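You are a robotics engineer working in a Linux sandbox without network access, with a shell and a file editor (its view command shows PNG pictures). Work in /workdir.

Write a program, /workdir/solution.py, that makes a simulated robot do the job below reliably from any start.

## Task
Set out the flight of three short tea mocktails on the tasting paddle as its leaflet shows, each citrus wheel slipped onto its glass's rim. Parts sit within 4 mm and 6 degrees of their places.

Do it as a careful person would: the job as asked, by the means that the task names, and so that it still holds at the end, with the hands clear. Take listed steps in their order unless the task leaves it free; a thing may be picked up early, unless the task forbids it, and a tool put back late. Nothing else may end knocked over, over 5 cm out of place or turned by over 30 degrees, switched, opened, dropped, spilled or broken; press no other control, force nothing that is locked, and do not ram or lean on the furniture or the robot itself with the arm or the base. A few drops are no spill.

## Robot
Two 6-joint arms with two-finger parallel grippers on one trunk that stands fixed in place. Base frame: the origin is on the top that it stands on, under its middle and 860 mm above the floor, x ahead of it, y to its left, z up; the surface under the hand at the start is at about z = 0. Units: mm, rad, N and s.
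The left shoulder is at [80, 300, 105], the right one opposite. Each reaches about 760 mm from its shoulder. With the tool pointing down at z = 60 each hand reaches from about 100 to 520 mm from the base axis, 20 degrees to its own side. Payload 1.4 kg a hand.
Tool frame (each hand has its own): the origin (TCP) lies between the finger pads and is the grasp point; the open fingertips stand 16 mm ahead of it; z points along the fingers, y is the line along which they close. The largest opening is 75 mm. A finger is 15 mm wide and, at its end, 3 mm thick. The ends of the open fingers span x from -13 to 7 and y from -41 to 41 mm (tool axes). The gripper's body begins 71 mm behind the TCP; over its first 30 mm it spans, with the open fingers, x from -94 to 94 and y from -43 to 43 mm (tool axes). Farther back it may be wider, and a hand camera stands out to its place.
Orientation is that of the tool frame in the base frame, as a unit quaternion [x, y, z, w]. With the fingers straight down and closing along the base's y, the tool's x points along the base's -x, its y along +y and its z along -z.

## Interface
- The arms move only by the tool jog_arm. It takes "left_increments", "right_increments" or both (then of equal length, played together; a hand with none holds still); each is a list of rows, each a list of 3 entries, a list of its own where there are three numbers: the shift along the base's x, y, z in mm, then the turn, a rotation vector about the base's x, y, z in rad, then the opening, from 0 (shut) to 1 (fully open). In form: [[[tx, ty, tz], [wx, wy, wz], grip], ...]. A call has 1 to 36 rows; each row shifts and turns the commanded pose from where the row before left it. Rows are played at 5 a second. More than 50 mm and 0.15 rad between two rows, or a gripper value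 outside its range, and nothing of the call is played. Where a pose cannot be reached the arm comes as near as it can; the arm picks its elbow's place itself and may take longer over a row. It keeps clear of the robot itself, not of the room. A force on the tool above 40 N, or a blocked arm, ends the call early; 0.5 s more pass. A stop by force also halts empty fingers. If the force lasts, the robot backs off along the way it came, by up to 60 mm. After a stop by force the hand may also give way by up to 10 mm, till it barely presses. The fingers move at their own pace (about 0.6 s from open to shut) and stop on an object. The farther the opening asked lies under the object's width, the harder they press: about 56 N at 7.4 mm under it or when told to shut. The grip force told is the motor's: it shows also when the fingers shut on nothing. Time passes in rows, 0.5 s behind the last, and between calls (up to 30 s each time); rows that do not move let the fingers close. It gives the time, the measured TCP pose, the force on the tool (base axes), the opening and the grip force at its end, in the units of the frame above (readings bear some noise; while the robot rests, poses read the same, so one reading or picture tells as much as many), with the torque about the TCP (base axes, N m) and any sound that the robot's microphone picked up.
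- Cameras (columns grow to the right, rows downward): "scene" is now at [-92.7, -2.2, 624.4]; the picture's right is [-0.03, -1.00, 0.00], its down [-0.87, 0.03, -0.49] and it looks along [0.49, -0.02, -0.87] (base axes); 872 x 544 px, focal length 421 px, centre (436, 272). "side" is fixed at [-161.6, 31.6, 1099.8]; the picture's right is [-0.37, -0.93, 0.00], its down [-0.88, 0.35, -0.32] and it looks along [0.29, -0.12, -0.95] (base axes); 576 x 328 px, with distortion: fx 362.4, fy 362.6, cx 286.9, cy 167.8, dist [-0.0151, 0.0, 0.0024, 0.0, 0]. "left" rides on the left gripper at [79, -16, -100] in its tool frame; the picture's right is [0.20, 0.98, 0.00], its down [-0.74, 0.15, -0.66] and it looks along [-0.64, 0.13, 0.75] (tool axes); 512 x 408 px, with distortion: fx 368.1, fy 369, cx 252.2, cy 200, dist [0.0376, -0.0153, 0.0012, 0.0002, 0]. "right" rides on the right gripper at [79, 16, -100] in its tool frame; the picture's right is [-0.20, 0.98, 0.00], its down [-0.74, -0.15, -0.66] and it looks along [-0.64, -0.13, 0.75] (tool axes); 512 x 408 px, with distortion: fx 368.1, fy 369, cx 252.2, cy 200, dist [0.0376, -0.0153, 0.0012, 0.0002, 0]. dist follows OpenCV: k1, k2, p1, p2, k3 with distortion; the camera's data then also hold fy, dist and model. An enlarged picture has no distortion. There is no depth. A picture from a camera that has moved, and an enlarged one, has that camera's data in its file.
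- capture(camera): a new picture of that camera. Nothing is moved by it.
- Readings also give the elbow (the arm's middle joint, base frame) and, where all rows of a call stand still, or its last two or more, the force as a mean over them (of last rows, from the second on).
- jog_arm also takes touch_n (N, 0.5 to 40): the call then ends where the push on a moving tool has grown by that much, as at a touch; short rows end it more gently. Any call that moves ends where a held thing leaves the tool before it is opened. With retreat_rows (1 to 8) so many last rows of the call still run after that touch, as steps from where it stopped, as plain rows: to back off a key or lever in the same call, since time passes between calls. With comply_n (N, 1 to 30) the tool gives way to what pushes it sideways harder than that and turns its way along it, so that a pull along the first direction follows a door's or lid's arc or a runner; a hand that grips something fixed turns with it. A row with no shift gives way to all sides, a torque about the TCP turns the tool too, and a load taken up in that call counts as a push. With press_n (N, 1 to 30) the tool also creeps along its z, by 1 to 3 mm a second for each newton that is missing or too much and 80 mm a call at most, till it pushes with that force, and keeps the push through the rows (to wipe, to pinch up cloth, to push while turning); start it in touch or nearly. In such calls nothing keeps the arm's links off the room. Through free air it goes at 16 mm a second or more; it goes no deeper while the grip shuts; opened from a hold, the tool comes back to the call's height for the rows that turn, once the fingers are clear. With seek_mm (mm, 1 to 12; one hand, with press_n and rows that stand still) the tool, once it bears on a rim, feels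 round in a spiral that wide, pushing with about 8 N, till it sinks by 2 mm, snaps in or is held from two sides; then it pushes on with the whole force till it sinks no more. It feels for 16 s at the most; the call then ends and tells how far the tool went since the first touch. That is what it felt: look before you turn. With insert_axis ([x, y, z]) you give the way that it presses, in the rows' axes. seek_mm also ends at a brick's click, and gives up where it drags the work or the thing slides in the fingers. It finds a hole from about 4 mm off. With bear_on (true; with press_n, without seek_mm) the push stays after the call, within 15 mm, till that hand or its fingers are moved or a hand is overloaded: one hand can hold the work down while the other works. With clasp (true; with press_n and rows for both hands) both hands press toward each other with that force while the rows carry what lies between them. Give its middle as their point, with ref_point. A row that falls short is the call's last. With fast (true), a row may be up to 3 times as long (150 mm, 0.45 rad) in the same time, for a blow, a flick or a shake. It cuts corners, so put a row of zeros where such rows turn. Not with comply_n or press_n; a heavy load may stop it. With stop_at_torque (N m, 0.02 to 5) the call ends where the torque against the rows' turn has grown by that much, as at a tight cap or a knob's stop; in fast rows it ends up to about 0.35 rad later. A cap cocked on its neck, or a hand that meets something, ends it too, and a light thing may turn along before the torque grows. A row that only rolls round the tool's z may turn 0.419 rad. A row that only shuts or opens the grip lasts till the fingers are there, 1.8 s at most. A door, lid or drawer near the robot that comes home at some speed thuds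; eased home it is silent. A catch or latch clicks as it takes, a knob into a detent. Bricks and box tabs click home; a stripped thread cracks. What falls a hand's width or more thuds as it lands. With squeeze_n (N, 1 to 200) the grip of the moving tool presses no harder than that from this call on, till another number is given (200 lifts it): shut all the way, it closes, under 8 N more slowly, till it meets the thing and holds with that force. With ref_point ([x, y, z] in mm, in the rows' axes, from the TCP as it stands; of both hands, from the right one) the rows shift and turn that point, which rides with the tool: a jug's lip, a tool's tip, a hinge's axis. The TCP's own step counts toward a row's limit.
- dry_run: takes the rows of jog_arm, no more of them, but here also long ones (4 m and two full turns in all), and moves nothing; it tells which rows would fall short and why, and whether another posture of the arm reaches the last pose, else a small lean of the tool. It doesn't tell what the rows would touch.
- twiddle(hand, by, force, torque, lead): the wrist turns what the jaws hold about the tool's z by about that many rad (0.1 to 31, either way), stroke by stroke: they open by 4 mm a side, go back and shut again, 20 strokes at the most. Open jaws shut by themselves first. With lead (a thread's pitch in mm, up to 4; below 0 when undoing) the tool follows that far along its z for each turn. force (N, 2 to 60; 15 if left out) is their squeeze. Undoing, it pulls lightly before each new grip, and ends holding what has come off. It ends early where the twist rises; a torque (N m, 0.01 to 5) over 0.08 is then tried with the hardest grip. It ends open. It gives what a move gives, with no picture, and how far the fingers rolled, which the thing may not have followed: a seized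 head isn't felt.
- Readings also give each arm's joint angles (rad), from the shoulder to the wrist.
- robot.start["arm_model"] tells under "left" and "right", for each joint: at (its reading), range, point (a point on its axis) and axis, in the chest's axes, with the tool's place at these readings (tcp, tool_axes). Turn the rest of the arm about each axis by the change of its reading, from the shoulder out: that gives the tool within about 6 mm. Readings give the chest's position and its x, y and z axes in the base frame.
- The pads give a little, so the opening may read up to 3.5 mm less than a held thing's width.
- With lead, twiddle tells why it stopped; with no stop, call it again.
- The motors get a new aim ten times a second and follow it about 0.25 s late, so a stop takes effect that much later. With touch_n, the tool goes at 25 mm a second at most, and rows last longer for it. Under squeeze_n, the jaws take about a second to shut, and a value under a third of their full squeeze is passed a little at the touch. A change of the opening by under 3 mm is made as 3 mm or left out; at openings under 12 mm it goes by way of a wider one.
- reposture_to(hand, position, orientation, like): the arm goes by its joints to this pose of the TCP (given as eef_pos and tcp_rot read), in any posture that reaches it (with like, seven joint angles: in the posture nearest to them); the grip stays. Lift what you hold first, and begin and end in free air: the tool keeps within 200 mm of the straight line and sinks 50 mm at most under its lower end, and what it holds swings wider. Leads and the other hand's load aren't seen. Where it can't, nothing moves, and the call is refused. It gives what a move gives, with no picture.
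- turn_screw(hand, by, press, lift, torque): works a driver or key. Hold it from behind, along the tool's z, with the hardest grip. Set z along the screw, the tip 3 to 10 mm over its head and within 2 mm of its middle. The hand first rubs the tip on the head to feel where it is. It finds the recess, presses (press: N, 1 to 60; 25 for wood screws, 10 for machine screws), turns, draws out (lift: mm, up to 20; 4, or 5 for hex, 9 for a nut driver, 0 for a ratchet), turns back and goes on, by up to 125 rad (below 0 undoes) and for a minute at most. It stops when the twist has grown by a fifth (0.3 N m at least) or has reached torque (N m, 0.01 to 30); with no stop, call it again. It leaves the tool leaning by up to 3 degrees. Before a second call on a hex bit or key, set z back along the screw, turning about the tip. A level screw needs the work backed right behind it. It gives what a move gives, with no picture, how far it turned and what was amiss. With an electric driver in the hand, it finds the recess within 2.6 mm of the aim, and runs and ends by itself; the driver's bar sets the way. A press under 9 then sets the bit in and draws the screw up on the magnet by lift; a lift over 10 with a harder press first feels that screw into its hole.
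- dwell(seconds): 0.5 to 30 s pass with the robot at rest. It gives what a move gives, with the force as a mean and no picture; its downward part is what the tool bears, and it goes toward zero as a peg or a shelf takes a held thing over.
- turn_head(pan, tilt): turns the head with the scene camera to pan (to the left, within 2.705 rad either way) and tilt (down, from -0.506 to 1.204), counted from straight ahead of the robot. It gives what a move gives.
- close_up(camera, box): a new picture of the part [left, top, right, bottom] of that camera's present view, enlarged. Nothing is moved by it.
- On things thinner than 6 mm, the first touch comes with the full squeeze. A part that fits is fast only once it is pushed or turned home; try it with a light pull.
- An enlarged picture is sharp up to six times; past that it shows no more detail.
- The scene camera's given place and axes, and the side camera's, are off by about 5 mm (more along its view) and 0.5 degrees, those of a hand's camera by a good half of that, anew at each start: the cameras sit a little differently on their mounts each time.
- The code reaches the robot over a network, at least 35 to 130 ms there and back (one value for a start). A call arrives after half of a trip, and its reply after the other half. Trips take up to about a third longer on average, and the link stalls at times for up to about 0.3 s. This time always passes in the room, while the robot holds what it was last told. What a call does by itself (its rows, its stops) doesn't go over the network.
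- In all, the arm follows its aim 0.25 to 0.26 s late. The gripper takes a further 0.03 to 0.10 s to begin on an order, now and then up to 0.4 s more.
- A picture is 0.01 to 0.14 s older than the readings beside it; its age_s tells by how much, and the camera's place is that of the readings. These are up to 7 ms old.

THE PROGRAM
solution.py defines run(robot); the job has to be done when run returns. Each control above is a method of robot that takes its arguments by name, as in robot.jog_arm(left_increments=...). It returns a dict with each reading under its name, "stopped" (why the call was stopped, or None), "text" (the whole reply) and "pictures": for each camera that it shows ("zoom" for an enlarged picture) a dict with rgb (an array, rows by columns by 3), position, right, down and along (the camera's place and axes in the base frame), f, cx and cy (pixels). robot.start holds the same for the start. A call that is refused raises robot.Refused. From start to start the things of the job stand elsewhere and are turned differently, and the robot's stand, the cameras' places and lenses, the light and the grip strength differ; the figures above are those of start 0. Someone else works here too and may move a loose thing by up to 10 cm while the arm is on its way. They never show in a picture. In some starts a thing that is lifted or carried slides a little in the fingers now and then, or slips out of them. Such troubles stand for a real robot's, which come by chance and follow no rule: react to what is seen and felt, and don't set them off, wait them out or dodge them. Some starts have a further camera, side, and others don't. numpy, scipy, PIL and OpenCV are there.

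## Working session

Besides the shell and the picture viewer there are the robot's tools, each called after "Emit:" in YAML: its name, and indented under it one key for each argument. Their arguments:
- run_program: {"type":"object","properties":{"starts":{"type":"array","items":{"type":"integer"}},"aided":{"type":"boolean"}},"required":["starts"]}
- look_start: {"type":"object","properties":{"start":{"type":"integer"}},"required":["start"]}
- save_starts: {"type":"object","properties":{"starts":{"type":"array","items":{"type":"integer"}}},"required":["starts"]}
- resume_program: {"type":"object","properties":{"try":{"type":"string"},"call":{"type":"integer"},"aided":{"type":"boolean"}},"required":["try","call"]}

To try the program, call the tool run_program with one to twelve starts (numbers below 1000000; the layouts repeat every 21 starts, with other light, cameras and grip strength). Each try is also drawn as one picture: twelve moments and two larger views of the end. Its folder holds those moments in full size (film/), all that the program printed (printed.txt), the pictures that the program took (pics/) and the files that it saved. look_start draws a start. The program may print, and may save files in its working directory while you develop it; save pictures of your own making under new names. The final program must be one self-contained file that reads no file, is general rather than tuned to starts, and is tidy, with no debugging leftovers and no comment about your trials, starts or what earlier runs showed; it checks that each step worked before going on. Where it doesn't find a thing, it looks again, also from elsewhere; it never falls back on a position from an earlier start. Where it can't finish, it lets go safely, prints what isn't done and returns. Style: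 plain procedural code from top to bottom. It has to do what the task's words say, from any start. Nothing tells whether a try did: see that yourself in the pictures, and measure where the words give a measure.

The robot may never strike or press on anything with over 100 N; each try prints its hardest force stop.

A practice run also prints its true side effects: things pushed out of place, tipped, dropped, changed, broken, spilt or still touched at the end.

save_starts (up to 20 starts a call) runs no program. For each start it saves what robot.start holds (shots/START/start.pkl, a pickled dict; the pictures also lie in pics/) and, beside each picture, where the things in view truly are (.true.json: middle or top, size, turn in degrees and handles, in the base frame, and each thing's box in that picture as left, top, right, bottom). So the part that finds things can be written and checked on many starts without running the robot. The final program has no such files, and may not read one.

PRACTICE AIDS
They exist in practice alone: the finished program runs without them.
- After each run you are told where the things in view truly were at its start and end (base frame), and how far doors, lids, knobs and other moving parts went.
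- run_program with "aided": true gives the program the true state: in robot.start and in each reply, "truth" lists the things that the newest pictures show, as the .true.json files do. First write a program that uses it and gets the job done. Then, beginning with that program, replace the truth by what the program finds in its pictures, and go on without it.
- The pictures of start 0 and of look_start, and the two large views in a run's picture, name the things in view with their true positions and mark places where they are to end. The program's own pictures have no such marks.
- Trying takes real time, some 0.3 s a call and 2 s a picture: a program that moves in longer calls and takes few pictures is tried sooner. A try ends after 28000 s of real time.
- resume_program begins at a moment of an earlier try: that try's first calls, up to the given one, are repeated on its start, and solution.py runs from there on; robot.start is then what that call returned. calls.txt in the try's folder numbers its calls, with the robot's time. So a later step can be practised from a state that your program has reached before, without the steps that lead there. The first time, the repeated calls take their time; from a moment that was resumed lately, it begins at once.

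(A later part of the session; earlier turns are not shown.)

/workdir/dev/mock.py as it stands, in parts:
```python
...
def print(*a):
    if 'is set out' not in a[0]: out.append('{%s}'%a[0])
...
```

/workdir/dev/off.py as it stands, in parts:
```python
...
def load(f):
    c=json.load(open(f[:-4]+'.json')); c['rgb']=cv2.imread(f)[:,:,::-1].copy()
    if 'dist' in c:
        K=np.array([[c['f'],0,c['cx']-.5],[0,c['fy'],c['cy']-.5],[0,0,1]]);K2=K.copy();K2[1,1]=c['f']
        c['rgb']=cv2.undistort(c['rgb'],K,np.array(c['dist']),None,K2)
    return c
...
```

```bash
cd /workdir; for r in 022 023 026; do python3 dev/troubles.py $r | awk '/^#/{h=$0;next} /carries/{next} {if(h){print h;h=""} print}' | cut -c1-120; done; for p in "022_start1 151" "023_start13 153" "026_start38 203"; do set -- $p; python3 - <<E
import pickle
L=pickle.load(open('/workdir/runs/$1/log.pkl','rb'))
nm={'022_start1':'red','023_start13':'yellow','026_start38':'green'}['$1']+' flask'
print('$1',[(i,t['centre'],t['tilt']) for i in range($2-12,$2+3) for t in L[i][2].get('truth',[]) if t['name']==nm and L[i][0]=='jog_arm'])
E
done
```

```text
# s/022_start0
  slide 65 red mocktail flask [-3.1 -0.6 -8.5] rows 36 z 135.0 tilt 1 8
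  slide 133 yellow mocktail flask [ -3.6 -19.    2.2] rows 36 z 168.0 tilt 0 5
  slide 134 yellow mocktail flask [ 2.  -5.4  2.1] rows 13 z 84.0 tilt 5 0
  slide 194 green mocktail flask [  3.  -11.3   1.2] rows 21 z 85.0 tilt 0 1
  slide 259 small tulip glass [ 2.6 -5.2  2.2] rows 36 z 195.0 tilt 1 12
  slide 452 ice ball [-14.6   6.4  -3.8] rows 24 z 141.0 tilt 0 5
  MOVED 483 ice ball [312.0, -79.0, 99.0] [312. -79.  39.]
  slide 668 orange wheel [17.8 -6.9  3. ] rows 35 z 132.0 tilt 1 12
  MOVED 693 ice ball [319.0, 121.0, 39.0] [318. 117.  39.]
  MOVED 694 ice ball [318.0, 117.0, 39.0] [316. 112.  39.]
  slide 741 lemon wheel [11.1 -5.5  0.1] rows 26 z 142.0 tilt 0 11
  slide 815 lime wheel [ 6.8 -2.1 -1.3] rows 16 z 146.0 tilt 0 13
  slide 958 green name card [-5.2  2.9 -1.2] rows 36 z 140.0 tilt 1 3
  slide 1023 yellow name card [11.7 -0.4  1.7] rows 36 z 196.0 tilt 0 15
# s/022_start1
  slide 59 red mocktail flask [-1.4 -6.5 -2.9] rows 36 z 137.0 tilt 0 1
  MOVED 149 red mocktail flask [383.0, 1.0, 70.0] [361. -47.  37.]
  stop 149 stopped in row 6 (right hand): the held thing left the tool; the comma
  slide 249 yellow mocktail flask [-1.3 -7.  -1.7] rows 36 z 129.0 tilt 1 1
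# s/022_start2
  slide 61 red mocktail flask [-7.8  2.6  1.3] rows 30 z 80.0 tilt 1 1
  slide 133 yellow mocktail flask [ 3.9 -8.9  4.3] rows 36 z 112.0 tilt 0 0
  slide 198 green mocktail flask [-3.4 -6.7  2. ] rows 32 z 81.0 tilt 1 1
  slide 262 small tulip glass [-1.2 14.4  1. ] rows 36 z 203.0 tilt 0 6
  slide 263 small tulip glass [3.2 7.3 2.7] rows 21 z 76.0 tilt 6 2
  slide 331 small tulip glass [8.4 9.2 2. ] rows 36 z 96.0 tilt 0 2
  slide 394 small tulip glass [3.5 7.1 0.7] rows 27 z 81.0 tilt 0 1
  slide 456 ice ball [ 2.3 -9.1  1.7] rows 21 z 143.0 tilt 0 20
  MOVED 486 ice ball [289.0, -89.0, 98.0] [290. -89.  39.]
  slide 523 ice ball [-1.9 -4.7  0.9] rows 22 z 141.0 tilt 1 20
  MOVED 555 ice ball [286.0, 10.0, 97.0] [286.  10.  39.]
  slide 593 ice ball [ 4.9  4.9 -0. ] rows 26 z 142.0 tilt 0 4
  slide 670 orange wheel [ 5.9 -1.9  0.4] rows 36 z 133.0 tilt 0 11
  MOVED 695 ice ball [284.0, 109.0, 39.0] [284. 105.  39.]
  MOVED 696 ice ball [284.0, 105.0, 39.0] [284. 100.  39.]
  slide 744 lemon wheel [ 5.8 -1.   4.1] rows 24 z 132.0 tilt 1 12
  slide 893 red name card [-3.8  3.9 -0.6] rows 11 z 57.0 tilt 17 2
  slide 965 yellow name card [4.9 0.9 0.3] rows 36 z 146.0 tilt 0 14
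# s/022_start3
  slide 59 red mocktail flask [ 5.5 11.  -3.9] rows 36 z 187.0 tilt 0 6
  slide 60 red mocktail flask [-4.   6.2  2.8] rows 18 z 85.0 tilt 6 1
  slide 132 yellow mocktail flask [-1.4 14.3 -0.3] rows 30 z 83.0 tilt 0 1
  slide 197 green mocktail flask [ 0.4 12.1 -1. ] rows 28 z 85.0 tilt 0 1
  slide 259 small tulip glass [13.4  2.  -7.2] rows 30 z 82.0 tilt 0 1
  slide 322 small tulip glass [3.7 3.9 5.6] rows 31 z 74.0 tilt 0 2
  slide 396 small tulip glass [6.5 2.7 3.9] rows 36 z 94.0 tilt 0 2
  slide 462 ice ball [ 7.2 -7.8 -4.8] rows 24 z 140.0 tilt 0 27
  slide 532 ice ball [8.  1.8 5.8] rows 32 z 142.0 tilt 0 20
  MOVED 563 ice ball [298.0, -80.0, 96.0] [298. -80.  39.]
  slide 602 ice ball [ 5.4 -0.3  2.9] rows 20 z 141.0 tilt 5 25
  MOVED 633 ice ball [291.0, 20.0, 98.0] [291.  20.  39.]
  slide 678 orange wheel [-7.8 -2.7  1.8] rows 19 z 133.0 tilt 7 12
  slide 746 lemon wheel [-7.4 -1.6  0.3] rows 19 z 141.0 tilt 8 10
  slide 816 lime wheel [ 6.9 -1.6 -1.6] rows 16 z 139.0 tilt 0 10
  slide 954 green name card [-4.7 -4.9 -9.1] rows 36 z 256.0 tilt 0 48
  slide 955 green name card [6.1 3.  9.4] rows 17 z 58.0 tilt 48 3
  slide 1090 yellow name card [-9.6  4.1  0.2] rows 36 z 93.0 tilt 0 5
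# s/022_start4
  slide 63 red mocktail flask [-4.2 -6.5 -4.4] rows 32 z 90.0 tilt 0 1
  slide 265 small tulip glass [-5.   6.5 -1.5] rows 36 z 195.0 tilt 1 9
  slide 409 small tulip glass [-3.6  8.3  0.1] rows 36 z 79.0 tilt 1 1
  slide 469 small tulip glass [-4.2  8.8 -1.8] rows 36 z 84.0 tilt 1 1
  slide 533 ice ball [ 1.9 -7.9  1.6] rows 23 z 139.0 tilt 1 28
  slide 601 ice ball [2.8 6.5 2. ] rows 26 z 142.0 tilt 1 19
  slide 673 ice ball [-5.7  1.4 -3.4] rows 34 z 140.0 tilt 3 20
  slide 746 orange wheel [ 4.8 -2.3  3.3] rows 36 z 130.0 tilt 1 15
  slide 952 green name card [5.6 3.6 0.1] rows 36 z 219.0 tilt 1 15
# s/022_start5
  slide 67 red mocktail flask [-4.  -2.8 -6.1] rows 36 z 130.0 tilt 1 1
  slide 133 yellow mocktail flask [ 5.9 24.7  2. ] rows 36 z 82.0 tilt 0 1
  slide 195 green mocktail flask [ 1.2 17.1 -0.8] rows 25 z 87.0 tilt 0 1
  slide 662 orange wheel [-15.1  14.9   1.8] rows 32 z 135.0 tilt 0 12
  slide 735 lemon wheel [-9.4 10.3 -0.3] rows 24 z 141.0 tilt 0 12
  slide 806 lime wheel [-7.4  8.7 -0.5] rows 16 z 144.0 tilt 0 12
# s/022_start6
  slide 74 red mocktail flask [-9.2  0.4 -6.6] rows 33 z 86.0 tilt 0 1
  slide 454 ice ball [5.6 0.7 4.1] rows 36 z 167.0 tilt 1 27
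  MOVED 485 ice ball [302.0, -83.0, 97.0] [302. -83.  39.]
  slide 532 ice ball [-5.8 -2.1 -2.1] rows 36 z 298.0 tilt 1 37
  slide 533 ice ball [1.1 5.3 0.3] rows 23 z 139.0 tilt 37 19
  slide 608 ice ball [ 4.   6.1 -1.5] rows 36 z 284.0 tilt 27 76
  MOVED 708 ice ball [319.0, 115.0, 39.0] [319. 107.  39.]
  MOVED 887 ice ball [302.0, -80.0, 39.0] [303. -72.  39.]
  MOVED 893 ice ball [303.0, -72.0, 39.0] [302. -85.  39.]
  MOVED 894 ice ball [302.0, -85.0, 39.0] [302. -93.  39.]
  slide 973 red name card [-4.8 -1.5 -0.8] rows 35 z 56.0 tilt 0 2
# s/022_start7
  slide 61 yellow mocktail flask [ 0.3 -6.6  1.8] rows 36 z 148.0 tilt 0 0
  slide 313 red mocktail flask [-11.5  -5.5   0.8] rows 36 z 295.0 tilt 1 5
  MOVED 401 small tulip glass [343.0, 436.0, 45.0] [362. 385.  45.]
  slide 440 small tulip glass [ 3.6 16.3  1.2] rows 36 z 195.0 tilt 0 9
  slide 504 small tulip glass [ 0.9 13.7  0.1] rows 35 z 82.0 tilt 0 3
  slide 570 small tulip glass [ 2.3 10.5 -1. ] rows 21 z 81.0 tilt 1 0
  slide 631 ice ball [ 0.7 15.  -0.1] rows 36 z 171.0 tilt 2 16
  slide 632 ice ball [9.  4.9 1. ] rows 20 z 139.0 tilt 16 21
  MOVED 661 ice ball [280.0, -24.0, 98.0] [280. -24.  39.]
  slide 700 ice ball [-1.6 -7.8  0.2] rows 24 z 140.0 tilt 1 27
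  MOVED 731 ice ball [294.0, 176.0, 98.0] [295. 175.  39.]
  MOVED 805 ice ball [287.0, 76.0, 98.0] [287.  76.  39.]
  slide 847 orange wheel [ 8.9 -5.6  1.8] rows 35 z 134.0 tilt 1 10
  MOVED 880 ice ball [294.0, 172.0, 39.0] [294. 166.  39.]
  slide 923 lemon wheel [ 5.1 -2.9  2.2] rows 25 z 138.0 tilt 0 11
  MOVED 1020 ice ball [280.0, -28.0, 39.0] [280. -33.  39.]
  slide 1068 green name card [11.7  3.3  1. ] rows 36 z 100.0 tilt 0 3
# s/022_start8
  slide 58 red mocktail flask [5.1 4.5 0.4] rows 25 z 82.0 tilt 0 1
  slide 129 yellow mocktail flask [-11.2 -14.5   1.8] rows 36 z 120.0 tilt 0 1
  slide 202 green mocktail flask [ -5.5 -13.7  -0.7] rows 33 z 87.0 tilt 0 1
  slide 269 small tulip glass [ 3.1 -2.6  4.8] rows 36 z 109.0 tilt 0 5
  slide 473 ice ball [-9.2  3.7  2.3] rows 31 z 141.0 tilt 7 21
  slide 546 ice ball [ 3.  -2.4  4.1] rows 33 z 138.0 tilt 3 29
  MOVED 605 ice ball [314.0, -81.0, 39.0] [311. -87.  39.]
  MOVED 607 ice ball [309.0, -89.0, 39.0] [304. -85.  39.]
  MOVED 609 ice ball [304.0, -85.0, 39.0] [305. -73.  39.]
  MOVED 610 ice ball [305.0, -73.0, 39.0] [302. -82.  40.]
  MOVED 620 ice ball [300.0, -80.0, 40.0] [303. -77.  40.]
  MOVED 620 small tulip glass [305.0, -82.0, 60.0] [311. -79.  59.]
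  slide 625 ice ball [ 5.2 -1.7 -5. ] rows 36 z 146.0 tilt 14 45
  slide 702 orange wheel [-6.8 -5.1 -0.5] rows 36 z 152.0 tilt 1 9
  slide 703 orange wheel [ 7.2 -0.1  0.1] rows 15 z 136.0 tilt 9 11
  MOVED 723 ice ball [315.0, 17.0, 39.0] [315.   9.  39.]
  slide 772 lemon wheel [-8.6 -5.2 -2.4] rows 36 z 150.0 tilt 0 12
  slide 773 lemon wheel [ 5.6 -1.2  1.9] rows 15 z 141.0 tilt 12 12
  slide 841 lime wheel [-8.5 -3.9 -2. ] rows 36 z 135.0 tilt 0 12
  slide 911 red name card [ 9.6 -7.8 -0.8] rows 36 z 57.0 tilt 0 3
  slide 979 yellow name card [10.6 -4.6 -1.4] rows 31 z 56.0 tilt 0 3
# s/022_start9
  slide 60 red mocktail flask [-1.8 -9.1 -2.4] rows 36 z 193.0 tilt 0 5
  slide 61 red mocktail flask [ 4.  -4.1  2.3] rows 25 z 84.0 tilt 5 1
  slide 126 yellow mocktail flask [ 1.8 -8.8  0.4] rows 34 z 89.0 tilt 0 0
  slide 190 green mocktail flask [ 2.2 -5.9 -0.4] rows 27 z 86.0 tilt 0 0
  slide 253 small tulip glass [-5.3  0.8 -1.4] rows 34 z 80.0 tilt 0 2
  slide 317 small tulip glass [11.2  7.6  4.1] rows 36 z 152.0 tilt 1 7
  slide 384 small tulip glass [-0.7 16.3  2.5] rows 25 z 82.0 tilt 1 2
  slide 522 ice ball [6.9 2.6 4.7] rows 27 z 140.0 tilt 2 20
  MOVED 553 ice ball [258.0, -80.0, 96.0] [258. -80.  39.]
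  slide 591 ice ball [7.9 1.5 3.1] rows 21 z 139.0 tilt 0 19
  MOVED 627 ice ball [270.0, 19.0, 98.0] [270.  19.  39.]
  slide 671 orange wheel [ 4.1 -5.6  0.1] rows 36 z 152.0 tilt 1 16
  slide 672 orange wheel [3.8 3.7 2.4] rows 14 z 137.0 tilt 16 16
  slide 747 lemon wheel [ 2.9 -4.7  0.2] rows 36 z 149.0 tilt 1 13
  slide 748 lemon wheel [4.4 2.4 0.9] rows 15 z 141.0 tilt 13 12
  slide 891 green name card [-5.4  1.   1.1] rows 36 z 107.0 tilt 0 5
# /022_start10
  slide 59 red mocktail flask [ 4.4 30.5  0.5] rows 36 z 124.0 tilt 0 0
  slide 127 yellow mocktail flask [ 2.3 25.7 -0.4] rows 34 z 84.0 tilt 0 1
  slide 191 green mocktail flask [  1.9 -16.1  -2. ] rows 25 z 86.0 tilt 0 1
  slide 254 small tulip glass [ 11.2 -17.1  -8.4] rows 31 z 84.0 tilt 0 2
  slide 316 small tulip glass [-4.3 -7.7  1.6] rows 36 z 201.0 tilt 0 7
  slide 442 ice ball [ 13.5 -10.7  -9.5] rows 22 z 142.0 tilt 2 21
  slide 515 ice ball [-3.8 -0.8  3.5] rows 25 z 137.0 tilt 0 5
  slide 687 orange wheel [ 7.1  4.5 -3. ] rows 36 z 181.0 tilt 1 9
  slide 688 orange wheel [-11.   0.   4.] rows 20 z 136.0 tilt 9 11
  slide 761 lemon wheel [13.4  3.1 -1.1] rows 36 z 152.0 tilt 1 9
  slide 762 lemon wheel [-7.6  1.6  0.2] rows 16 z 143.0 tilt 9 12
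  slide 835 lime wheel [ 4.7 -0.8 -2.2] rows 15 z 144.0 tilt 0 14
  slide 979 green name card [ -1.4  -4.2 -12.6] rows 36 z 228.0 tilt 0 34
  slide 980 green name card [12.1  1.8 10.2] rows 15 z 57.0 tilt 34 2
  slide 1047 yellow name card [-11.6   2.7   1.1] rows 31 z 57.0 tilt 1 2
# s/023_start1
  slide 59 red mocktail flask [-0.6 -6.4 -4.2] rows 36 z 136.0 tilt 0 2
  slide 60 red mocktail flask [ 3.4 -3.   2.8] rows 19 z 78.0 tilt 2 1
  slide 147 yellow mocktail flask [-1.2 -6.8 -1.5] rows 36 z 127.0 tilt 1 1
  slide 286 small tulip glass [ 3.1  7.  -8.1] rows 36 z 130.0 tilt 0 3
  slide 353 small tulip glass [ -1.5 -12.4   5. ] rows 36 z 165.0 tilt 0 10
  slide 414 small tulip glass [-1.2 -6.2 12.4] rows 28 z 73.0 tilt 0 3
  slide 569 ice ball [-2.4 -6.6  2.5] rows 35 z 136.0 tilt 0 26
  slide 642 ice ball [ 0.1 -6.6  1.1] rows 21 z 139.0 tilt 3 5
  slide 732 orange wheel [ 4.9 -1.6 -0.7] rows 36 z 151.0 tilt 0 13
  slide 805 lemon wheel [ 4.4 -3.1 -0.5] rows 36 z 151.0 tilt 0 14
  slide 1036 red name card [-6.5 -2.7  4.1] rows 36 z 261.0 tilt 0 3
  slide 1037 red name card [ 3.5  1.4 -4.7] rows 15 z 56.0 tilt 3 3
# /023_start11
  slide 79 red mocktail flask [-1.3 -5.3 -2.3] rows 28 z 85.0 tilt 0 1
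  slide 146 yellow mocktail flask [12.2 -0.4 -0.9] rows 36 z 193.0 tilt 0 28
  slide 286 small tulip glass [-0.6  7.1  1.2] rows 36 z 124.0 tilt 0 1
  slide 352 small tulip glass [-3.3  7.5  0.7] rows 36 z 193.0 tilt 0 6
  slide 487 ice ball [1.6 7.8 2.3] rows 35 z 140.0 tilt 3 21
  slide 560 ice ball [2.2 8.4 1.2] rows 35 z 142.0 tilt 1 19
  slide 725 orange wheel [5.9 0.1 3.4] rows 33 z 144.0 tilt 0 13
  slide 804 lemon wheel [-4.7 -5.6 -0.5] rows 25 z 142.0 tilt 1 15
  slide 1028 green name card [-4.2  3.   0.1] rows 36 z 119.0 tilt 1 4
  slide 1099 yellow name card [1.7 3.1 6. ] rows 36 z 224.0 tilt 0 5
  slide 1100 yellow name card [ 4.9 -2.4 -0.1] rows 13 z 55.0 tilt 5 12
# /023_start12
  slide 302 small tulip glass [-2.  -0.6 -8.3] rows 23 z 83.0 tilt 0 0
  slide 504 ice ball [ 2.7  1.7 -5.3] rows 26 z 142.0 tilt 5 21
  slide 761 orange wheel [-2.3  0.9  5.8] rows 31 z 143.0 tilt 1 12
# /023_start13
  slide 143 yellow mocktail flask [ 4.4 -6.3 69.6] rows 19 z 49.0 tilt 0 3
  stop 143 stopped in row 4 (right hand): the held thing left the tool; the comma
  MOVED 146 yellow mocktail flask [462.0, -204.0, 49.0] [ 476. -210.   49.]
  stop 146 stopped in row 1 (right hand): the held thing left the tool; the comma
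  MOVED 316 small tulip glass [367.0, 204.0, 45.0] [304. 187.  45.]
  slide 360 small tulip glass [-3.8 15.6  2.8] rows 36 z 218.0 tilt 0 8
  slide 361 small tulip glass [ 8.3 10.7  0.2] rows 28 z 80.0 tilt 8 1
  slide 419 small tulip glass [13.7  6.3  0.7] rows 36 z 197.0 tilt 1 10
  slide 479 small tulip glass [7.5 0.6 3.2] rows 13 z 79.0 tilt 0 2
  slide 543 ice ball [-1.9  4.2 -2.9] rows 28 z 141.0 tilt 0 26
  slide 619 ice ball [-6.9 -3.1  1.4] rows 24 z 140.0 tilt 0 19
  MOVED 651 ice ball [281.0, -23.0, 97.0] [281. -23.  39.]
  slide 690 ice ball [-2.2 14.7  5.4] rows 36 z 148.0 tilt 8 22
  slide 691 ice ball [13.4 -0.   2.4] rows 20 z 139.0 tilt 22 35
# /023_start14
  slide 60 green mocktail flask [-11.2 -20.7   0.3] rows 36 z 181.0 tilt 0 1
  slide 61 green mocktail flask [ 6.  -6.6 -1.3] rows 16 z 86.0 tilt 1 1
  slide 128 yellow mocktail flask [ -5.5 -28.6  -1.9] rows 35 z 89.0 tilt 0 0
  slide 191 red mocktail flask [-1.7 -9.3 -1.2] rows 21 z 85.0 tilt 0 1
  slide 463 ice ball [-8.6 11.5  4.6] rows 25 z 138.0 tilt 0 26
  MOVED 495 ice ball [288.0, -234.0, 98.0] [ 287. -234.   39.]
  slide 536 ice ball [-8.2  8.5 -3.4] rows 30 z 142.0 tilt 8 21
  slide 610 ice ball [ 4.1 -2.8 -0.3] rows 30 z 140.0 tilt 1 41
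  slide 697 lime wheel [ 0.1 -8.5 -1.7] rows 36 z 158.0 tilt 1 7
  slide 698 lime wheel [ 6.1  2.1 -1.1] rows 13 z 144.0 tilt 7 9
  slide 775 lemon wheel [-2.9 -8.9 -1.5] rows 36 z 150.0 tilt 1 15
  slide 849 orange wheel [6.1 2.7 0.5] rows 14 z 145.0 tilt 13 15
  slide 921 red name card [-15.8  -9.3   1.5] rows 36 z 64.0 tilt 0 12
  slide 988 yellow name card [19.3 -4.4 -2.7] rows 36 z 59.0 tilt 1 5
  slide 989 yellow name card [ 2.4  6.3 -0.7] rows 10 z 57.0 tilt 5 1
# /023_start15
  slide 64 red mocktail flask [ 3.  -3.6 -7.2] rows 36 z 87.0 tilt 0 0
  slide 133 yellow mocktail flask [ 6.2 -2.5  1.4] rows 23 z 79.0 tilt 0 0
  slide 201 green mocktail flask [  4.  -10.3   1.4] rows 28 z 84.0 tilt 0 0
  slide 270 small tulip glass [-0.9 -5.4  2.3] rows 36 z 107.0 tilt 0 1
  slide 471 ice ball [ 0.7 -4.9 -1.1] rows 36 z 154.0 tilt 1 19
  slide 546 ice ball [-0.6 -4.8 -1.5] rows 36 z 142.0 tilt 1 19
  slide 709 orange wheel [13.3 -5.1  0.7] rows 35 z 137.0 tilt 0 11
  slide 907 lime wheel [ 6.2 -1.4 -1. ] rows 15 z 144.0 tilt 0 13
  slide 984 red name card [-1.6  0.9 -7. ] rows 36 z 218.0 tilt 0 36
  slide 985 red name card [ 2.7 -1.   5.8] rows 13 z 55.0 tilt 36 2
  slide 1124 yellow name card [ 5.  -0.4  0.5] rows 36 z 138.0 tilt 0 2
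# /023_start16
  slide 60 red mocktail flask [1.1 7.3 0.3] rows 36 z 126.0 tilt 0 1
  slide 123 yellow mocktail flask [1.3 7.9 0.8] rows 33 z 82.0 tilt 0 1
  slide 437 ice ball [ 6.4 -0.7 -4.2] rows 30 z 141.0 tilt 0 20
  slide 508 ice ball [4.7 3.4 2.2] rows 32 z 138.0 tilt 0 26
  slide 740 lemon wheel [5.4 0.1 2.6] rows 36 z 146.0 tilt 1 10
  slide 810 lime wheel [ 5. -2.  4.] rows 36 z 133.0 tilt 1 11
  slide 1025 yellow name card [-6.   2.4  0. ] rows 36 z 193.0 tilt 0 13
# /023_start17
  slide 60 red mocktail flask [-2.7  5.7  2. ] rows 36 z 122.0 tilt 0 1
  slide 270 small tulip glass [ 3.4  1.2 -5.5] rows 22 z 82.0 tilt 0 1
  slide 335 small tulip glass [10.5  4.8 -0.9] rows 35 z 80.0 tilt 1 1
  slide 401 small tulip glass [-3.7 18.2  1.7] rows 36 z 80.0 tilt 0 1
  slide 465 ice ball [ 8.3 10.7  2.6] rows 36 z 166.0 tilt 0 21
  MOVED 499 ice ball [273.0, -94.0, 97.0] [273. -95.  39.]
  slide 538 ice ball [4.7 5.6 0.1] rows 26 z 143.0 tilt 0 4
  MOVED 574 ice ball [270.0, 7.0, 96.0] [270.   7.  39.]
  slide 613 ice ball [ 3.4 12.8  1.7] rows 29 z 138.0 tilt 2 19
  MOVED 646 ice ball [266.0, 106.0, 98.0] [266. 106.  39.]
  slide 718 orange wheel [-2.1  3.4  4.9] rows 36 z 141.0 tilt 0 13
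  MOVED 865 ice ball [270.0, 7.0, 39.0] [271.   0.  39.]
  MOVED 866 ice ball [271.0, 0.0, 39.0] [271.  -4.  39.]
  slide 1031 red name card [-3.3 -4.4 -1.1] rows 36 z 219.0 tilt 0 4
  slide 1171 yellow name card [-3.1  3.3  3. ] rows 36 z 88.0 tilt 0 1
# /023_start18
  slide 90 red mocktail flask [2.3 7.1 5.3] rows 35 z 84.0 tilt 0 2
  slide 160 yellow mocktail flask [2.4 6.4 3.3] rows 36 z 84.0 tilt 0 1
  slide 224 green mocktail flask [ 5.1 -5.2 -4. ] rows 24 z 84.0 tilt 0 0
  slide 294 small tulip glass [ -7.5 -12.3   0. ] rows 36 z 196.0 tilt 0 11
  slide 354 small tulip glass [-5.  -6.8  1.6] rows 35 z 79.0 tilt 0 1
  slide 416 small tulip glass [ 7.9  0.3 -4.3] rows 29 z 80.0 tilt 1 1
  slide 475 ice ball [ 4.2 -8.6  1.8] rows 23 z 140.0 tilt 1 20
  slide 545 ice ball [ -7.5 -10.8  -2.5] rows 36 z 139.0 tilt 0 19
  slide 616 ice ball [-1.5 -9.6 -7. ] rows 36 z 141.0 tilt 9 41
  slide 702 orange wheel [-1.5  4.3  3.9] rows 34 z 144.0 tilt 0 11
  slide 777 lemon wheel [-2.1  0.4 -8.8] rows 30 z 145.0 tilt 1 15
  slide 923 green name card [-5.1  2.3  2.6] rows 36 z 57.0 tilt 4 4
  slide 1059 yellow name card [-3.8  3.6  1.6] rows 36 z 91.0 tilt 0 2
# /023_start19
  slide 273 small tulip glass [-2.1 -5.3 -2.5] rows 36 z 203.0 tilt 0 10
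  slide 715 orange wheel [ 6.  -1.   1.4] rows 31 z 139.0 tilt 1 15
# /023_start28
  slide 60 yellow mocktail flask [ 1.2 -8.   1.7] rows 36 z 148.0 tilt 0 2
  slide 284 red mocktail flask [-12.    5.6   0.6] rows 36 z 302.0 tilt 0 17
  slide 285 red mocktail flask [-6.3  1.8 -0.5] rows 20 z 86.0 tilt 17 1
  slide 349 small tulip glass [ 5.8 14.7 -1. ] rows 36 z 195.0 tilt 0 9
  slide 410 small tulip glass [ 7.8 10.9 -1.4] rows 36 z 181.0 tilt 0 3
  slide 475 small tulip glass [2.4 7.4 0.2] rows 30 z 81.0 tilt 0 0
  slide 536 ice ball [ 0.6 16.7  0.1] rows 36 z 171.0 tilt 0 14
  slide 537 ice ball [8.2 3.7 1. ] rows 20 z 138.0 tilt 14 19
  MOVED 568 ice ball [282.0, -23.0, 98.0] [282. -23.  39.]
  slide 605 ice ball [-0.  -9.5  0.7] rows 24 z 140.0 tilt 0 19
  MOVED 712 ice ball [287.0, 76.0, 98.0] [287.  76.  39.]
  slide 783 orange wheel [ 7.4 -4.2  1.4] rows 36 z 165.0 tilt 1 14
  slide 864 lemon wheel [ 4.7 -4.1  1.5] rows 25 z 140.0 tilt 1 12
  slide 934 lime wheel [ 4.9 -1.6  0.1] rows 16 z 147.0 tilt 0 14
  slide 1010 green name card [12.8  4.1  0.1] rows 36 z 100.0 tilt 0 2
# /023_start29
  slide 60 red mocktail flask [5.2 3.9 0. ] rows 24 z 84.0 tilt 1 1
  slide 137 yellow mocktail flask [-10.8 -13.1   2.3] rows 36 z 120.0 tilt 0 1
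  slide 202 green mocktail flask [ -5.3 -12.3   0.3] rows 33 z 88.0 tilt 0 0
  slide 279 small tulip glass [ 2.1 -3.2  4.5] rows 36 z 109.0 tilt 0 2
  slide 351 small tulip glass [ 1.1 -3.6  4.7] rows 36 z 126.0 tilt 0 4
  slide 485 ice ball [-9.6  3.5  2.1] rows 33 z 139.0 tilt 1 21
  MOVED 517 ice ball [313.0, -181.0, 99.0] [ 313. -181.   39.]
  slide 634 ice ball [18.5 -5.4  5.7] rows 36 z 137.0 tilt 5 49
  MOVED 667 ice ball [316.0, 18.0, 98.0] [316.  18.  39.]
  slide 719 orange wheel [-4.4 -4.9  9.5] rows 36 z 144.0 tilt 0 11
  slide 720 orange wheel [7.2 0.2 1. ] rows 15 z 133.0 tilt 11 13
  slide 796 lemon wheel [-8.9 -4.3 -1.9] rows 36 z 149.0 tilt 1 14
  slide 797 lemon wheel [ 5.9 -1.7  0.9] rows 15 z 141.0 tilt 14 15
  slide 868 lime wheel [-8.4 -4.1 -1.8] rows 36 z 133.0 tilt 0 14
  slide 941 red name card [ 9.  -7.7 -2.4] rows 36 z 59.0 tilt 0 3
  slide 1012 yellow name card [ 9.9 -4.2 -2.9] rows 36 z 57.0 tilt 0 2
# /026_start23
  slide 62 red mocktail flask [-7.   3.   0.9] rows 30 z 82.0 tilt 1 1
  slide 125 yellow mocktail flask [ 3.6 -8.4 -0.2] rows 36 z 117.0 tilt 0 1
  slide 188 green mocktail flask [-4.1 -8.1  3.2] rows 33 z 80.0 tilt 1 2
  MOVED 232 small tulip glass [304.0, 420.0, 45.0] [248. 437.  45.]
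  slide 269 small tulip glass [-1.  14.8  0.4] rows 36 z 208.0 tilt 0 5
  slide 270 small tulip glass [2.7 9.7 3.2] rows 26 z 75.0 tilt 5 2
  slide 328 small tulip glass [7.9 9.2 1.8] rows 36 z 95.0 tilt 0 1
  slide 390 small tulip glass [2.6 7.6 0.3] rows 27 z 82.0 tilt 0 1
  slide 452 ice ball [ 1.6 -5.8  3.1] rows 22 z 138.0 tilt 1 26
  MOVED 489 ice ball [290.0, -89.0, 99.0] [290. -89.  39.]
  slide 527 ice ball [ 0.8 -6.4  3.5] rows 21 z 138.0 tilt 2 26
  MOVED 560 ice ball [287.0, 11.0, 98.0] [287.  11.  39.]
  slide 600 ice ball [5.3 4.8 0.2] rows 26 z 142.0 tilt 0 5
  slide 704 orange wheel [-1.8 -6.6  1.3] rows 36 z 142.0 tilt 0 12
  slide 778 lemon wheel [-1.6 -6.3 -0.6] rows 24 z 145.0 tilt 0 13
  slide 1112 green name card [-4.1  3.6  0.6] rows 36 z 195.0 tilt 0 2
# /026_start33
  slide 84 red mocktail flask [-0.1  4.   3.3] rows 36 z 177.0 tilt 0 8
  slide 289 small tulip glass [-2.1 -0.4 -7. ] rows 25 z 80.0 tilt 1 1
  slide 484 ice ball [ 2.2  1.3 -5.4] rows 21 z 141.0 tilt 3 20
  slide 987 green name card [-3.   1.3 -4.4] rows 36 z 208.0 tilt 0 10
# /026_start34
  slide 208 green mocktail flask [-4.9 -1.5 -0.8] rows 30 z 84.0 tilt 1 0
  slide 275 small tulip glass [13.7 11.7  8.2] rows 36 z 114.0 tilt 0 2
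  slide 353 small tulip glass [15.6  8.5 -1.7] rows 36 z 142.0 tilt 1 1
  slide 415 small tulip glass [-2.5 26.3  0.4] rows 32 z 83.0 tilt 0 0
  slide 482 ice ball [-0.2  4.2 -3.4] rows 25 z 141.0 tilt 0 19
  slide 556 ice ball [-6.7 -2.4  2.1] rows 23 z 140.0 tilt 0 20
  MOVED 589 ice ball [281.0, -23.0, 98.0] [281. -23.  39.]
  slide 629 ice ball [-0.  18.8  6.8] rows 36 z 173.0 tilt 9 26
  slide 630 ice ball [7.3 2.6 2.1] rows 14 z 140.0 tilt 26 34
  MOVED 666 ice ball [284.0, 77.0, 98.0] [284.  77.  39.]
  slide 736 orange wheel [-2.4 -3.1  4. ] rows 33 z 142.0 tilt 1 14
  MOVED 1066 yellow name card [443.0, -109.0, 26.0] [ 438. -109.   26.]
# /026_start35
  slide 59 green mocktail flask [-11.8 -20.5  -0.4] rows 36 z 182.0 tilt 0 1
  slide 60 green mocktail flask [ 6.5 -7.6 -0.5] rows 17 z 86.0 tilt 1 1
  slide 127 yellow mocktail flask [ -5.9 -28.1  -1.8] rows 35 z 88.0 tilt 0 1
  slide 193 red mocktail flask [-0.7 -8.9 -1.4] rows 21 z 86.0 tilt 0 1
  slide 464 ice ball [-8.8 11.4  4.1] rows 26 z 140.0 tilt 0 27
  MOVED 495 ice ball [287.0, -235.0, 99.0] [ 287. -235.   39.]
  slide 533 ice ball [-7.   8.5 -1.8] rows 28 z 142.0 tilt 1 10
  slide 608 ice ball [ 4.7 -3.2  0.3] rows 36 z 151.0 tilt 1 33
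  slide 693 lime wheel [ -1.9 -23.6  -0.3] rows 36 z 143.0 tilt 0 15
  slide 764 lemon wheel [ -2.9 -23.1  -2.1] rows 34 z 144.0 tilt 1 12
  slide 839 orange wheel [ -2.9 -15.8  -1.1] rows 20 z 145.0 tilt 0 13
  slide 955 red name card [-16.1  -9.7  -1.6] rows 36 z 63.0 tilt 0 10
  slide 1100 yellow name card [18.6 -2.5 -4.8] rows 36 z 58.0 tilt 1 8
  slide 1101 yellow name card [1.6 5.2 0.6] rows 10 z 55.0 tilt 8 3
# /026_start36
  slide 63 red mocktail flask [ 3.1 -1.5 -7. ] rows 36 z 85.0 tilt 1 1
  slide 135 yellow mocktail flask [ 7.7 -3.8 -0.6] rows 24 z 85.0 tilt 0 1
  slide 210 green mocktail flask [  3.1 -10.2   1.4] rows 28 z 87.0 tilt 0 0
  slide 283 small tulip glass [-0.2 -5.3  2.8] rows 36 z 107.0 tilt 0 1
  slide 543 ice ball [ 1.4 -3.6 -3.3] rows 36 z 141.0 tilt 1 21
  slide 701 orange wheel [13.   8.7  6.9] rows 36 z 170.0 tilt 1 20
  slide 702 orange wheel [-7.9 13.2  5.8] rows 20 z 141.0 tilt 20 12
  slide 781 lemon wheel [-1.2 -6.5  0.8] rows 26 z 144.0 tilt 0 14
  slide 855 lime wheel [ 0.4 -5.9  0.6] rows 18 z 145.0 tilt 1 13
  slide 1114 yellow name card [8.9 1.8 1. ] rows 36 z 236.0 tilt 0 13
  slide 1115 yellow name card [-3.  -4.9 -1.5] rows 14 z 60.0 tilt 13 2
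# /026_start38
  slide 63 red mocktail flask [-2.8  5.5  2.4] rows 36 z 120.0 tilt 0 1
  MOVED 201 green mocktail flask [231.0, -390.0, 63.0] [ 279. -356.   49.]
  stop 201 stopped in row 12 (right hand): the held thing left the tool; the comm
  slide 246 green mocktail flask [-1.5  4.7  1. ] rows 25 z 85.0 tilt 0 0
  slide 313 small tulip glass [-0.2  0.2  6.3] rows 21 z 70.0 tilt 1 5
  slide 393 small tulip glass [ 0.4 15.2  0.8] rows 36 z 196.0 tilt 0 9
  slide 458 small tulip glass [-1.3  8.1  0.2] rows 18 z 81.0 tilt 1 0
  slide 522 ice ball [ 8.  10.9  3.5] rows 36 z 165.0 tilt 1 23
  MOVED 562 ice ball [275.0, -94.0, 97.0] [275. -94.  39.]
  slide 603 ice ball [8.5 5.9 0. ] rows 26 z 141.0 tilt 0 5
  slide 678 ice ball [ 7.  11.2  2. ] rows 32 z 140.0 tilt 9 21
  MOVED 716 ice ball [267.0, 105.0, 97.0] [267. 105.  39.]
  slide 806 orange wheel [3.3 3.4 3.2] rows 34 z 143.0 tilt 0 13
# /026_start39
  slide 75 red mocktail flask [5.6 5.4 8.5] rows 34 z 70.0 tilt 0 2
  slide 150 yellow mocktail flask [2.6 7.1 2.7] rows 36 z 84.0 tilt 0 1
  slide 217 green mocktail flask [ 4.1 -6.1 -3.9] rows 24 z 84.0 tilt 0 1
  slide 282 small tulip glass [ -7.  -12.1  -0.3] rows 36 z 195.0 tilt 0 10
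  slide 344 small tulip glass [-8.2 -3.9  1.6] rows 35 z 79.0 tilt 0 1
  slide 422 small tulip glass [ 6.9  1.6 -4.8] rows 34 z 79.0 tilt 0 1
  slide 486 ice ball [ 4.9 -8.8  0.7] rows 23 z 140.0 tilt 0 20
  slide 559 ice ball [ -7.5 -11.2  -3.5] rows 36 z 139.0 tilt 0 19
  slide 634 ice ball [ -2.1 -11.1  -6.9] rows 36 z 140.0 tilt 0 34
  slide 1006 green name card [-5.2  0.7  2.9] rows 36 z 75.0 tilt 0 2
  slide 1080 red name card [ 4.5 -1.5  2.6] rows 9 z 54.0 tilt 24 2
# /026_start40
  slide 289 small tulip glass [-2.7 -5.6 -1.8] rows 36 z 204.0 tilt 0 10
  slide 551 ice ball [ 4.7 -3.1 -2.1] rows 22 z 139.0 tilt 1 19
022_start1 []
023_start13 []
026_start38 []
```

```bash
cd /workdir; cat dev/p6_find.py; sed -n 110,216p dev/p5_move.py
```

```text
# ---------------------------------------------------------------- finding things

# Least and most hue (degrees), saturation and brightness.
COLOURS = {"red": ((-25, 0.4, 0.1), (14, 1, 1)), "orange": ((19, 0.5, 0.3), (39, 1, 1)),
           "yellow": ((31, 0.5, 0.2), (58, 1, 1)), "lemon": ((41, 0.45, 0.2), (64, 1, 1)),
           "green": ((60, 0.25, 0.1), (160, 1, 1)), "lime": ((67, 0.3, 0.1), (160, 1, 1)),
           "white": ((-60, 0, 0.4), (300, 0.24, 1)), "black": ((-60, 0, 0), (300, 0.45, 0.42))}
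TABLE_LOW, TABLE_HIGH = (0, -620), (540, 620)


def colour_mask(picture, colour):
    hsv = cv2.cvtColor(cv2.blur(picture.rgb.astype(np.float32) / 255, (3, 3)), cv2.COLOR_RGB2HSV)
    hsv[..., 0] = (hsv[..., 0] + 60) % 360 - 60
    return cv2.inRange(hsv, *np.array(COLOURS[colour], float)).astype(np.float32) / 255


def likeness(picture, thing, mask, relative, guesses, blur):
    """How well a picture shows a thing's outline and colour, for each of many changes of its pose."""
    tint, scores = np.ones(len(guesses)), np.zeros(len(guesses))
    if thing.colour:
        tint = sample(mask, moved_pixels(picture, thing.shape.patch, relative, guesses)).mean(1)
    if tint.max() > 0.4:
        edge = thing.shape.outline(inv(relative)[:3, 3])
        edge = edge[::len(edge) // 100 + 1]
        roundness = 1 - np.square(doubled(drawn(picture, edge, relative)[1]).mean(0)).sum()
        scores[tint > 0.4] = edge_scores(picture, edge, relative, guesses[tint > 0.4], blur) * np.sqrt(abs(roundness))
    return scores * np.sqrt(tint)


def likely_poses(world, picture, thing):
    """The few poses on the table at which a picture looks most like a thing, each with its score."""
    shape, back = thing.shape, inv(camera_pose(world, picture.camera))
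    mask = thing.colour and colour_mask(picture, thing.colour)
    step = 6.0 if thing.kind in ("paddle", "tray") else 3.0
    places = np.mgrid[TABLE_LOW[0]:TABLE_HIGH[0]:step, TABLE_LOW[1]:TABLE_HIGH[1]:step, 0:1].reshape(3, -1).T + shape.height * UP
    pixels = project(picture, carried(back, places))
    places = places[(pixels > 0).all(1) & (pixels < picture.size).all(1)]
    cells, scores = places[:, :2] // (inv(back)[2, 3] * step / 15) @ (1, 100), np.zeros((len(places), len(shape.turns)))
    for cell in np.unique(cells):
        for k, turn in enumerate(shape.turns):
            pose = frame(places[cells == cell].mean(0), turn * UP)
            shifts = np.pad(carried(inv(pose), places[cells == cell]), ((0, 0), (0, 3)))
            scores[cells == cell, k] = likeness(picture, thing, mask, back @ pose, shifts, 0.45 * step * picture.f / (back @ pose)[2, 3])
    best, found = scores.max(1), []
    while len(found) < 8 and best.max(initial=0) > shape.least_score:
        index = best.argmax()
        found.append((best[index], frame(places[index], shape.turns[scores[index].argmax()] * UP)))
        best[norm(places - places[index], axis=1) < 5 * step] = 0
    return found


def find(world, pictures, thing):
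    """Searches pictures for a thing whose place isn't known, and notes it where it is found."""
    others = [other for other in known_things(world) if other.parent not in SIDE]
    taken = packed([(pose_of(world, other.name), body) for other in others for body in other.shape.solids]
                   + FIXTURES[:3] + [(foot, ARM_FOOT) for foot in FEET.values()])
    found = []
    for picture in pictures:
        eye, bodies = camera_pose(world, picture.camera)[:3, 3], covers(world, picture.camera, thing)
        for score, pose in likely_poses(world, picture, thing):
            covered = hidden(carried(pose, thing.shape.outline(carried(inv(pose), eye))[:, :3]), eye, bodies).mean()
            score -= 0.1 * sum(norm(pose[:3, 3] - place) < 12 for place in thing.refuted)
            if covered < 0.6 and gaps([(pose, body) for body in thing.shape.solids], taken).min() > -6:
                found.append((score, pose, picture))
    for score, pose, picture in sorted(found, key=lambda entry: -entry[0]):
        thing.stand = thing.shape.stand
        put(world, thing, None, pose, spread((50, 50, 0.02), (0.01, 0.01, 20)))
        update(world, as_seen(world, picture.camera, thing.name)[1], np.diag(spread((4, 4, 1e4), (1e4, 1e4, 4)) ** -2), np.zeros(6))
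        if score > thing.shape.least_score - 0.1 and verdict(world, [picture], thing):
            return
    thing.lost = True


def lost_things(world):
    return [thing for thing in world.things.values() if thing.lost]


def lose(world, thing, why):
    """Notes that a thing is not where it was thought to be, and gives the trouble to raise."""
    thing.refuted.append(pose_of(world, thing.name)[:3, 3])
    thing.parent, thing.lost = None, True
    return Trouble(f"the {thing.name} {why}")


TABLE_POINTS = np.mgrid[35:490:30, -570:571:30, 15:16].reshape(3, -1).T


def in_sight(lens, pose, bodies):
    """Which of the table's points a camera with this pose has plainly in view."""
    points = carried(inv(pose), TABLE_POINTS)
    seen = (points[:, 2] > 0) & (abs(project(lens, points) / lens.size - 0.5) < 0.44).all(1)
    seen[seen] = ~hidden(TABLE_POINTS[seen], pose[:3, 3], bodies, 6.0)
    return seen


def survey(world):
    """Looks over the table from above with the arms swung back and, while anything is lost, swung forward.

    Gives the points of the table that stayed unseen.
    """
    unseen, empty = np.ones(len(TABLE_POINTS), bool), [hand for hand in SIDE if not held_by(world, hand)]
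    for swing in (PARK_SWING, 0.0):
        for hand in SIDE:
            park(world, hand, swing)
        for hand in empty:
            follow(world, hand, [np.r_[swing * SIDE[hand], 0.3, 0.75, 1.45, 0, 0]], 28.0)
        pictures = [take_picture(world, "scene", [(x, y, z) for x in (10, 490) for y in ys for z in (0, 90)])
                    for ys in ((-230, 230), (-600, -150), (150, 600))]
        for thing in known_things(world) if swing else []:
            if thing.parent is None and verdict(world, pictures, thing) is False:
                thing.lost = True
        for thing in lost_things(world):
            find(world, pictures, thing)
        unseen &= ~in_sight(world.cameras["scene"], camera_pose(world, "scene"), covers(world, "scene", world.things["paddle"]))
        for hand in empty:
            follow(world, hand, [parked(hand, swing)], 28.0)
        if not lost_things(world):
            break
    return unseen


def lookout(world, hand, unseen):
    """The joint readings at which a hand's camera has most of these points of the table near and in view."""
    model, lens, best = surroundings(world, hand), world.cameras[hand], Record(hand=hand, seen=unseen & False)
    others = thing_bodies(world, known_things(world)) + robot_bodies(world, OTHER[hand]) + FIXTURES[1:3]
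    for attempt in range(5000):
        if attempt > 3000 and best.seen.any():
            joints = world.random.normal(best.joints, world.random.uniform(0.02, 0.2))
        else:
            joints = world.random.uniform((-2.3, -0.9, 0.8, 0.5, -0.9, -2.0), (2.3, 0.8, 2.1, 1.5, 0.9, 2.0))
        tool = tool_at(model, joints)
        camera = tool @ lens.mount
        if joint_room(joints) < 0.04 or not (165 < tool[2, 3] < 330 and camera[2, 3] > 200 and tool[2, 2] < -0.6):
            continue
        seen = unseen & (norm((TABLE_POINTS - camera[:3, 3])[:, :2], axis=1) < 1.3 * camera[2, 3]) & in_sight(lens, camera, [])
        if seen.sum() > best.seen.sum():
            own = arm_bodies(model.foot, joints + model.errors) + hand_bodies(hand, tool, FULL_OPENING, False)
            seen &= in_sight(lens, camera, own)
        if seen.sum() > best.seen.sum():
            seen &= in_sight(lens, camera, others)
        if seen.sum() > best.seen.sum() and arm_gaps(model, joints, FULL_OPENING).min() > 25:
            best.joints, best.seen = joints, seen
    return best


def search(world, unseen):
    """Looks for what is still lost with the hands' cameras, first at the points of the table that stayed unseen."""
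    for _ in range(12):
        if not lost_things(world) or any(held_by(world, hand) for hand in SIDE):
            break
        view = max([lookout(world, hand, unseen) for hand in SIDE], key=lambda view: view.seen.sum())
        if not view.seen.any():
            unseen = np.ones(len(unseen), bool)
            continue
        park(world, OTHER[view.hand])
        open_to(world, view.hand, FULL_OPENING)
        travel(world, view.hand, view.joints)
        picture, unseen = take_picture(world, view.hand), unseen & ~view.seen
        for thing in lost_things(world):
            find(world, [picture], thing)
    for thing in lost_things(world):
        thing.sought = True


    model = arm_model(world, hand)
    model.room, model.other_arm = packed(bodies), packed(other_arm)
    model.shunned = [joints for name, joints in world.shunned if name == hand]
    return model


def gaps(movers, room, most=30.0):
    """For each body in the room, how near the movers come to it."""
    found = np.full(len(room.radii), most)
    for pose, mover in movers:
        middle, points = carried(pose, mover.middle), carried(pose, mover.skin)
        for index in np.flatnonzero(norm(room.middles - middle, axis=1) - room.radii - mover.radius < found):
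            planes = room.planes[index]
            if (middle @ planes[:3] + planes[3]).max() - mover.radius < found[index]:
                found[index] = min(found[index], (points @ planes[:3] + planes[3]).max(1).min())
    return found


def arm_gaps(model, joints, width, load=()):
    """The gaps around an arm, its hand and its load; the load is given in the tool's frame.

    The robot keeps clear of itself by its readings, so those gaps are taken as read.
    """
    movers = hand_bodies(model.hand, np.eye(4), width) + list(load)
    links, read_links = arm_bodies(model.foot, joints + model.errors), arm_bodies(FEET[model.hand], joints)
    hand, read_hand = [[(tool @ pose, body) for pose, body in movers]
                       for tool in (tool_at(model, joints), forward(FEET[model.hand], joints))]
    return np.r_[gaps(hand + links[2:], model.room),
                 gaps(read_hand, packed(read_links[:2] + [(foot, PLATE_ROOM) for foot in FEET.values()])),
                 gaps(read_hand + read_links[2:], model.other_arm, 30 + ARMS_APART) - ARMS_APART]


def pose_cost(model, joints, width, load):
    """How tight and how awkward a posture is, or how like one that went wrong; infinite where it touches something."""
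    found = arm_gaps(model, joints, width, load)
    if found.min() < 0.5:
        return np.inf
    slant = np.pi - lean_of(tool_at(model, joints)) - 10 * DEG
    return (3 * np.exp(-found[found < 30] / 4).sum() + np.exp(-joint_room(joints) / 0.05)
            + 0.1 * np.square(joints[4:]).sum() + 1.2 * slant ** 2
            + sum(3 * np.exp(-np.square(joints - other).sum() / 0.1) for other in model.shunned))


def raised(model, joints, height, inward=0.0, tilt=0.0, swing=0.0):
    """Joint readings with the tool moved to a height and toward the arm's foot, leaning forward as it must."""
    joints = joints + (swing, 0, 0, 0, 0, 0)
    tool, out = tool_at(model, joints), np.array([np.cos(joints[0]), np.sin(joints[0]), 0])
    place = np.r_[tool[:2, 3] - inward * out[:2], max(height, tool[2, 3])]
    for more in np.arange(0, 70, 5) * DEG:
        found = joints_for(model, frame(place, (tilt + more) * np.cross(out, UP)) @ frame(turn=turn_of(tool)))
        if joint_room(found) > 0.03:
            return found
    return joints


def shortfall(model, path, width, load, limit):
    """By how much a path comes nearer to things than it should; more room is asked away from its ends."""
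    ends = [(tool_at(model, joints)[:3, 3], arm_gaps(model, joints, width, load).min()) for joints in (path[0], path[-1])]
    worst = 0.0
    for start, end in zip(path, path[1:]):
        for joints in np.linspace(start, end, int(abs(end - start) @ (25, 25, 20, 12, 10, 6)) + 2)[1:]:
            place = tool_at(model, joints)[:3, 3]
            wanted = min([22.0] + [0.65 * gap - 1.0 + 0.1 * norm(place - at) for at, gap in ends])
            worst = max(worst, wanted - arm_gaps(model, joints, width, load).min())
            if worst >= limit:
                return worst
    return worst


def travel(world, hand, goal):
    """Takes the arm to these joint readings, up and over all that stands on the table."""
    start, model, width = world.arms[hand].joints, surroundings(world, hand), world.arms[hand].width
    load = [(inv(pose_of(world, hand)) @ pose, body) for pose, body in thing_bodies(world, held_by(world, hand))]
    near = norm((tool_at(model, goal) - tool_at(model, start))[:2, 3]) < 80
    heights = [0, 110] * bool(near or load) + [145, 170, 200, 230, 260]
    best, least = None, 8.0
    for attempt in range(300):
        height = heights[attempt] if attempt < len(heights) else world.random.uniform(130, 300)
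        sides = []
        for joints in (start, goal):
            aside = world.random.uniform((-40, -0.2, -0.3), (100, 0.4, 0.3)) * (attempt >= len(heights))
            halfway = (tool_at(model, joints)[2, 3] + height) / 2
            sides.append([joints, raised(model, joints, halfway, *(world.random.uniform() * aside)),
                          raised(model, joints, height, *aside)])
        path = sides[0] + sides[1][::-1]
        short = shortfall(model, path, width, load, least)
        if short < least:
            best, least = path, short
        if least <= attempt / 40:
            break
    if best is None:
        raise Trouble(f"no clear way for the {hand} arm")
    follow(world, hand, best[1:], 18.0 if load else 28.0)


def parked(hand, swing=PARK_SWING):
    """Joint readings with the hand drawn in and raised, swung to the arm's own side."""
    return np.r_[swing * SIDE[hand], inverse(np.eye(4), frame((260, 0, 230)) @ hand_turn(0, 25 * DEG))[1:]]


def park(world, hand, swing=PARK_SWING):
    """Takes an arm out of the way; one that holds something stays over the table."""
    goal = parked(hand, 30 * DEG if held_by(world, hand) else swing)
    if abs(world.arms[hand].joints - goal).max() > 0.2:
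        travel(world, hand, goal)
```

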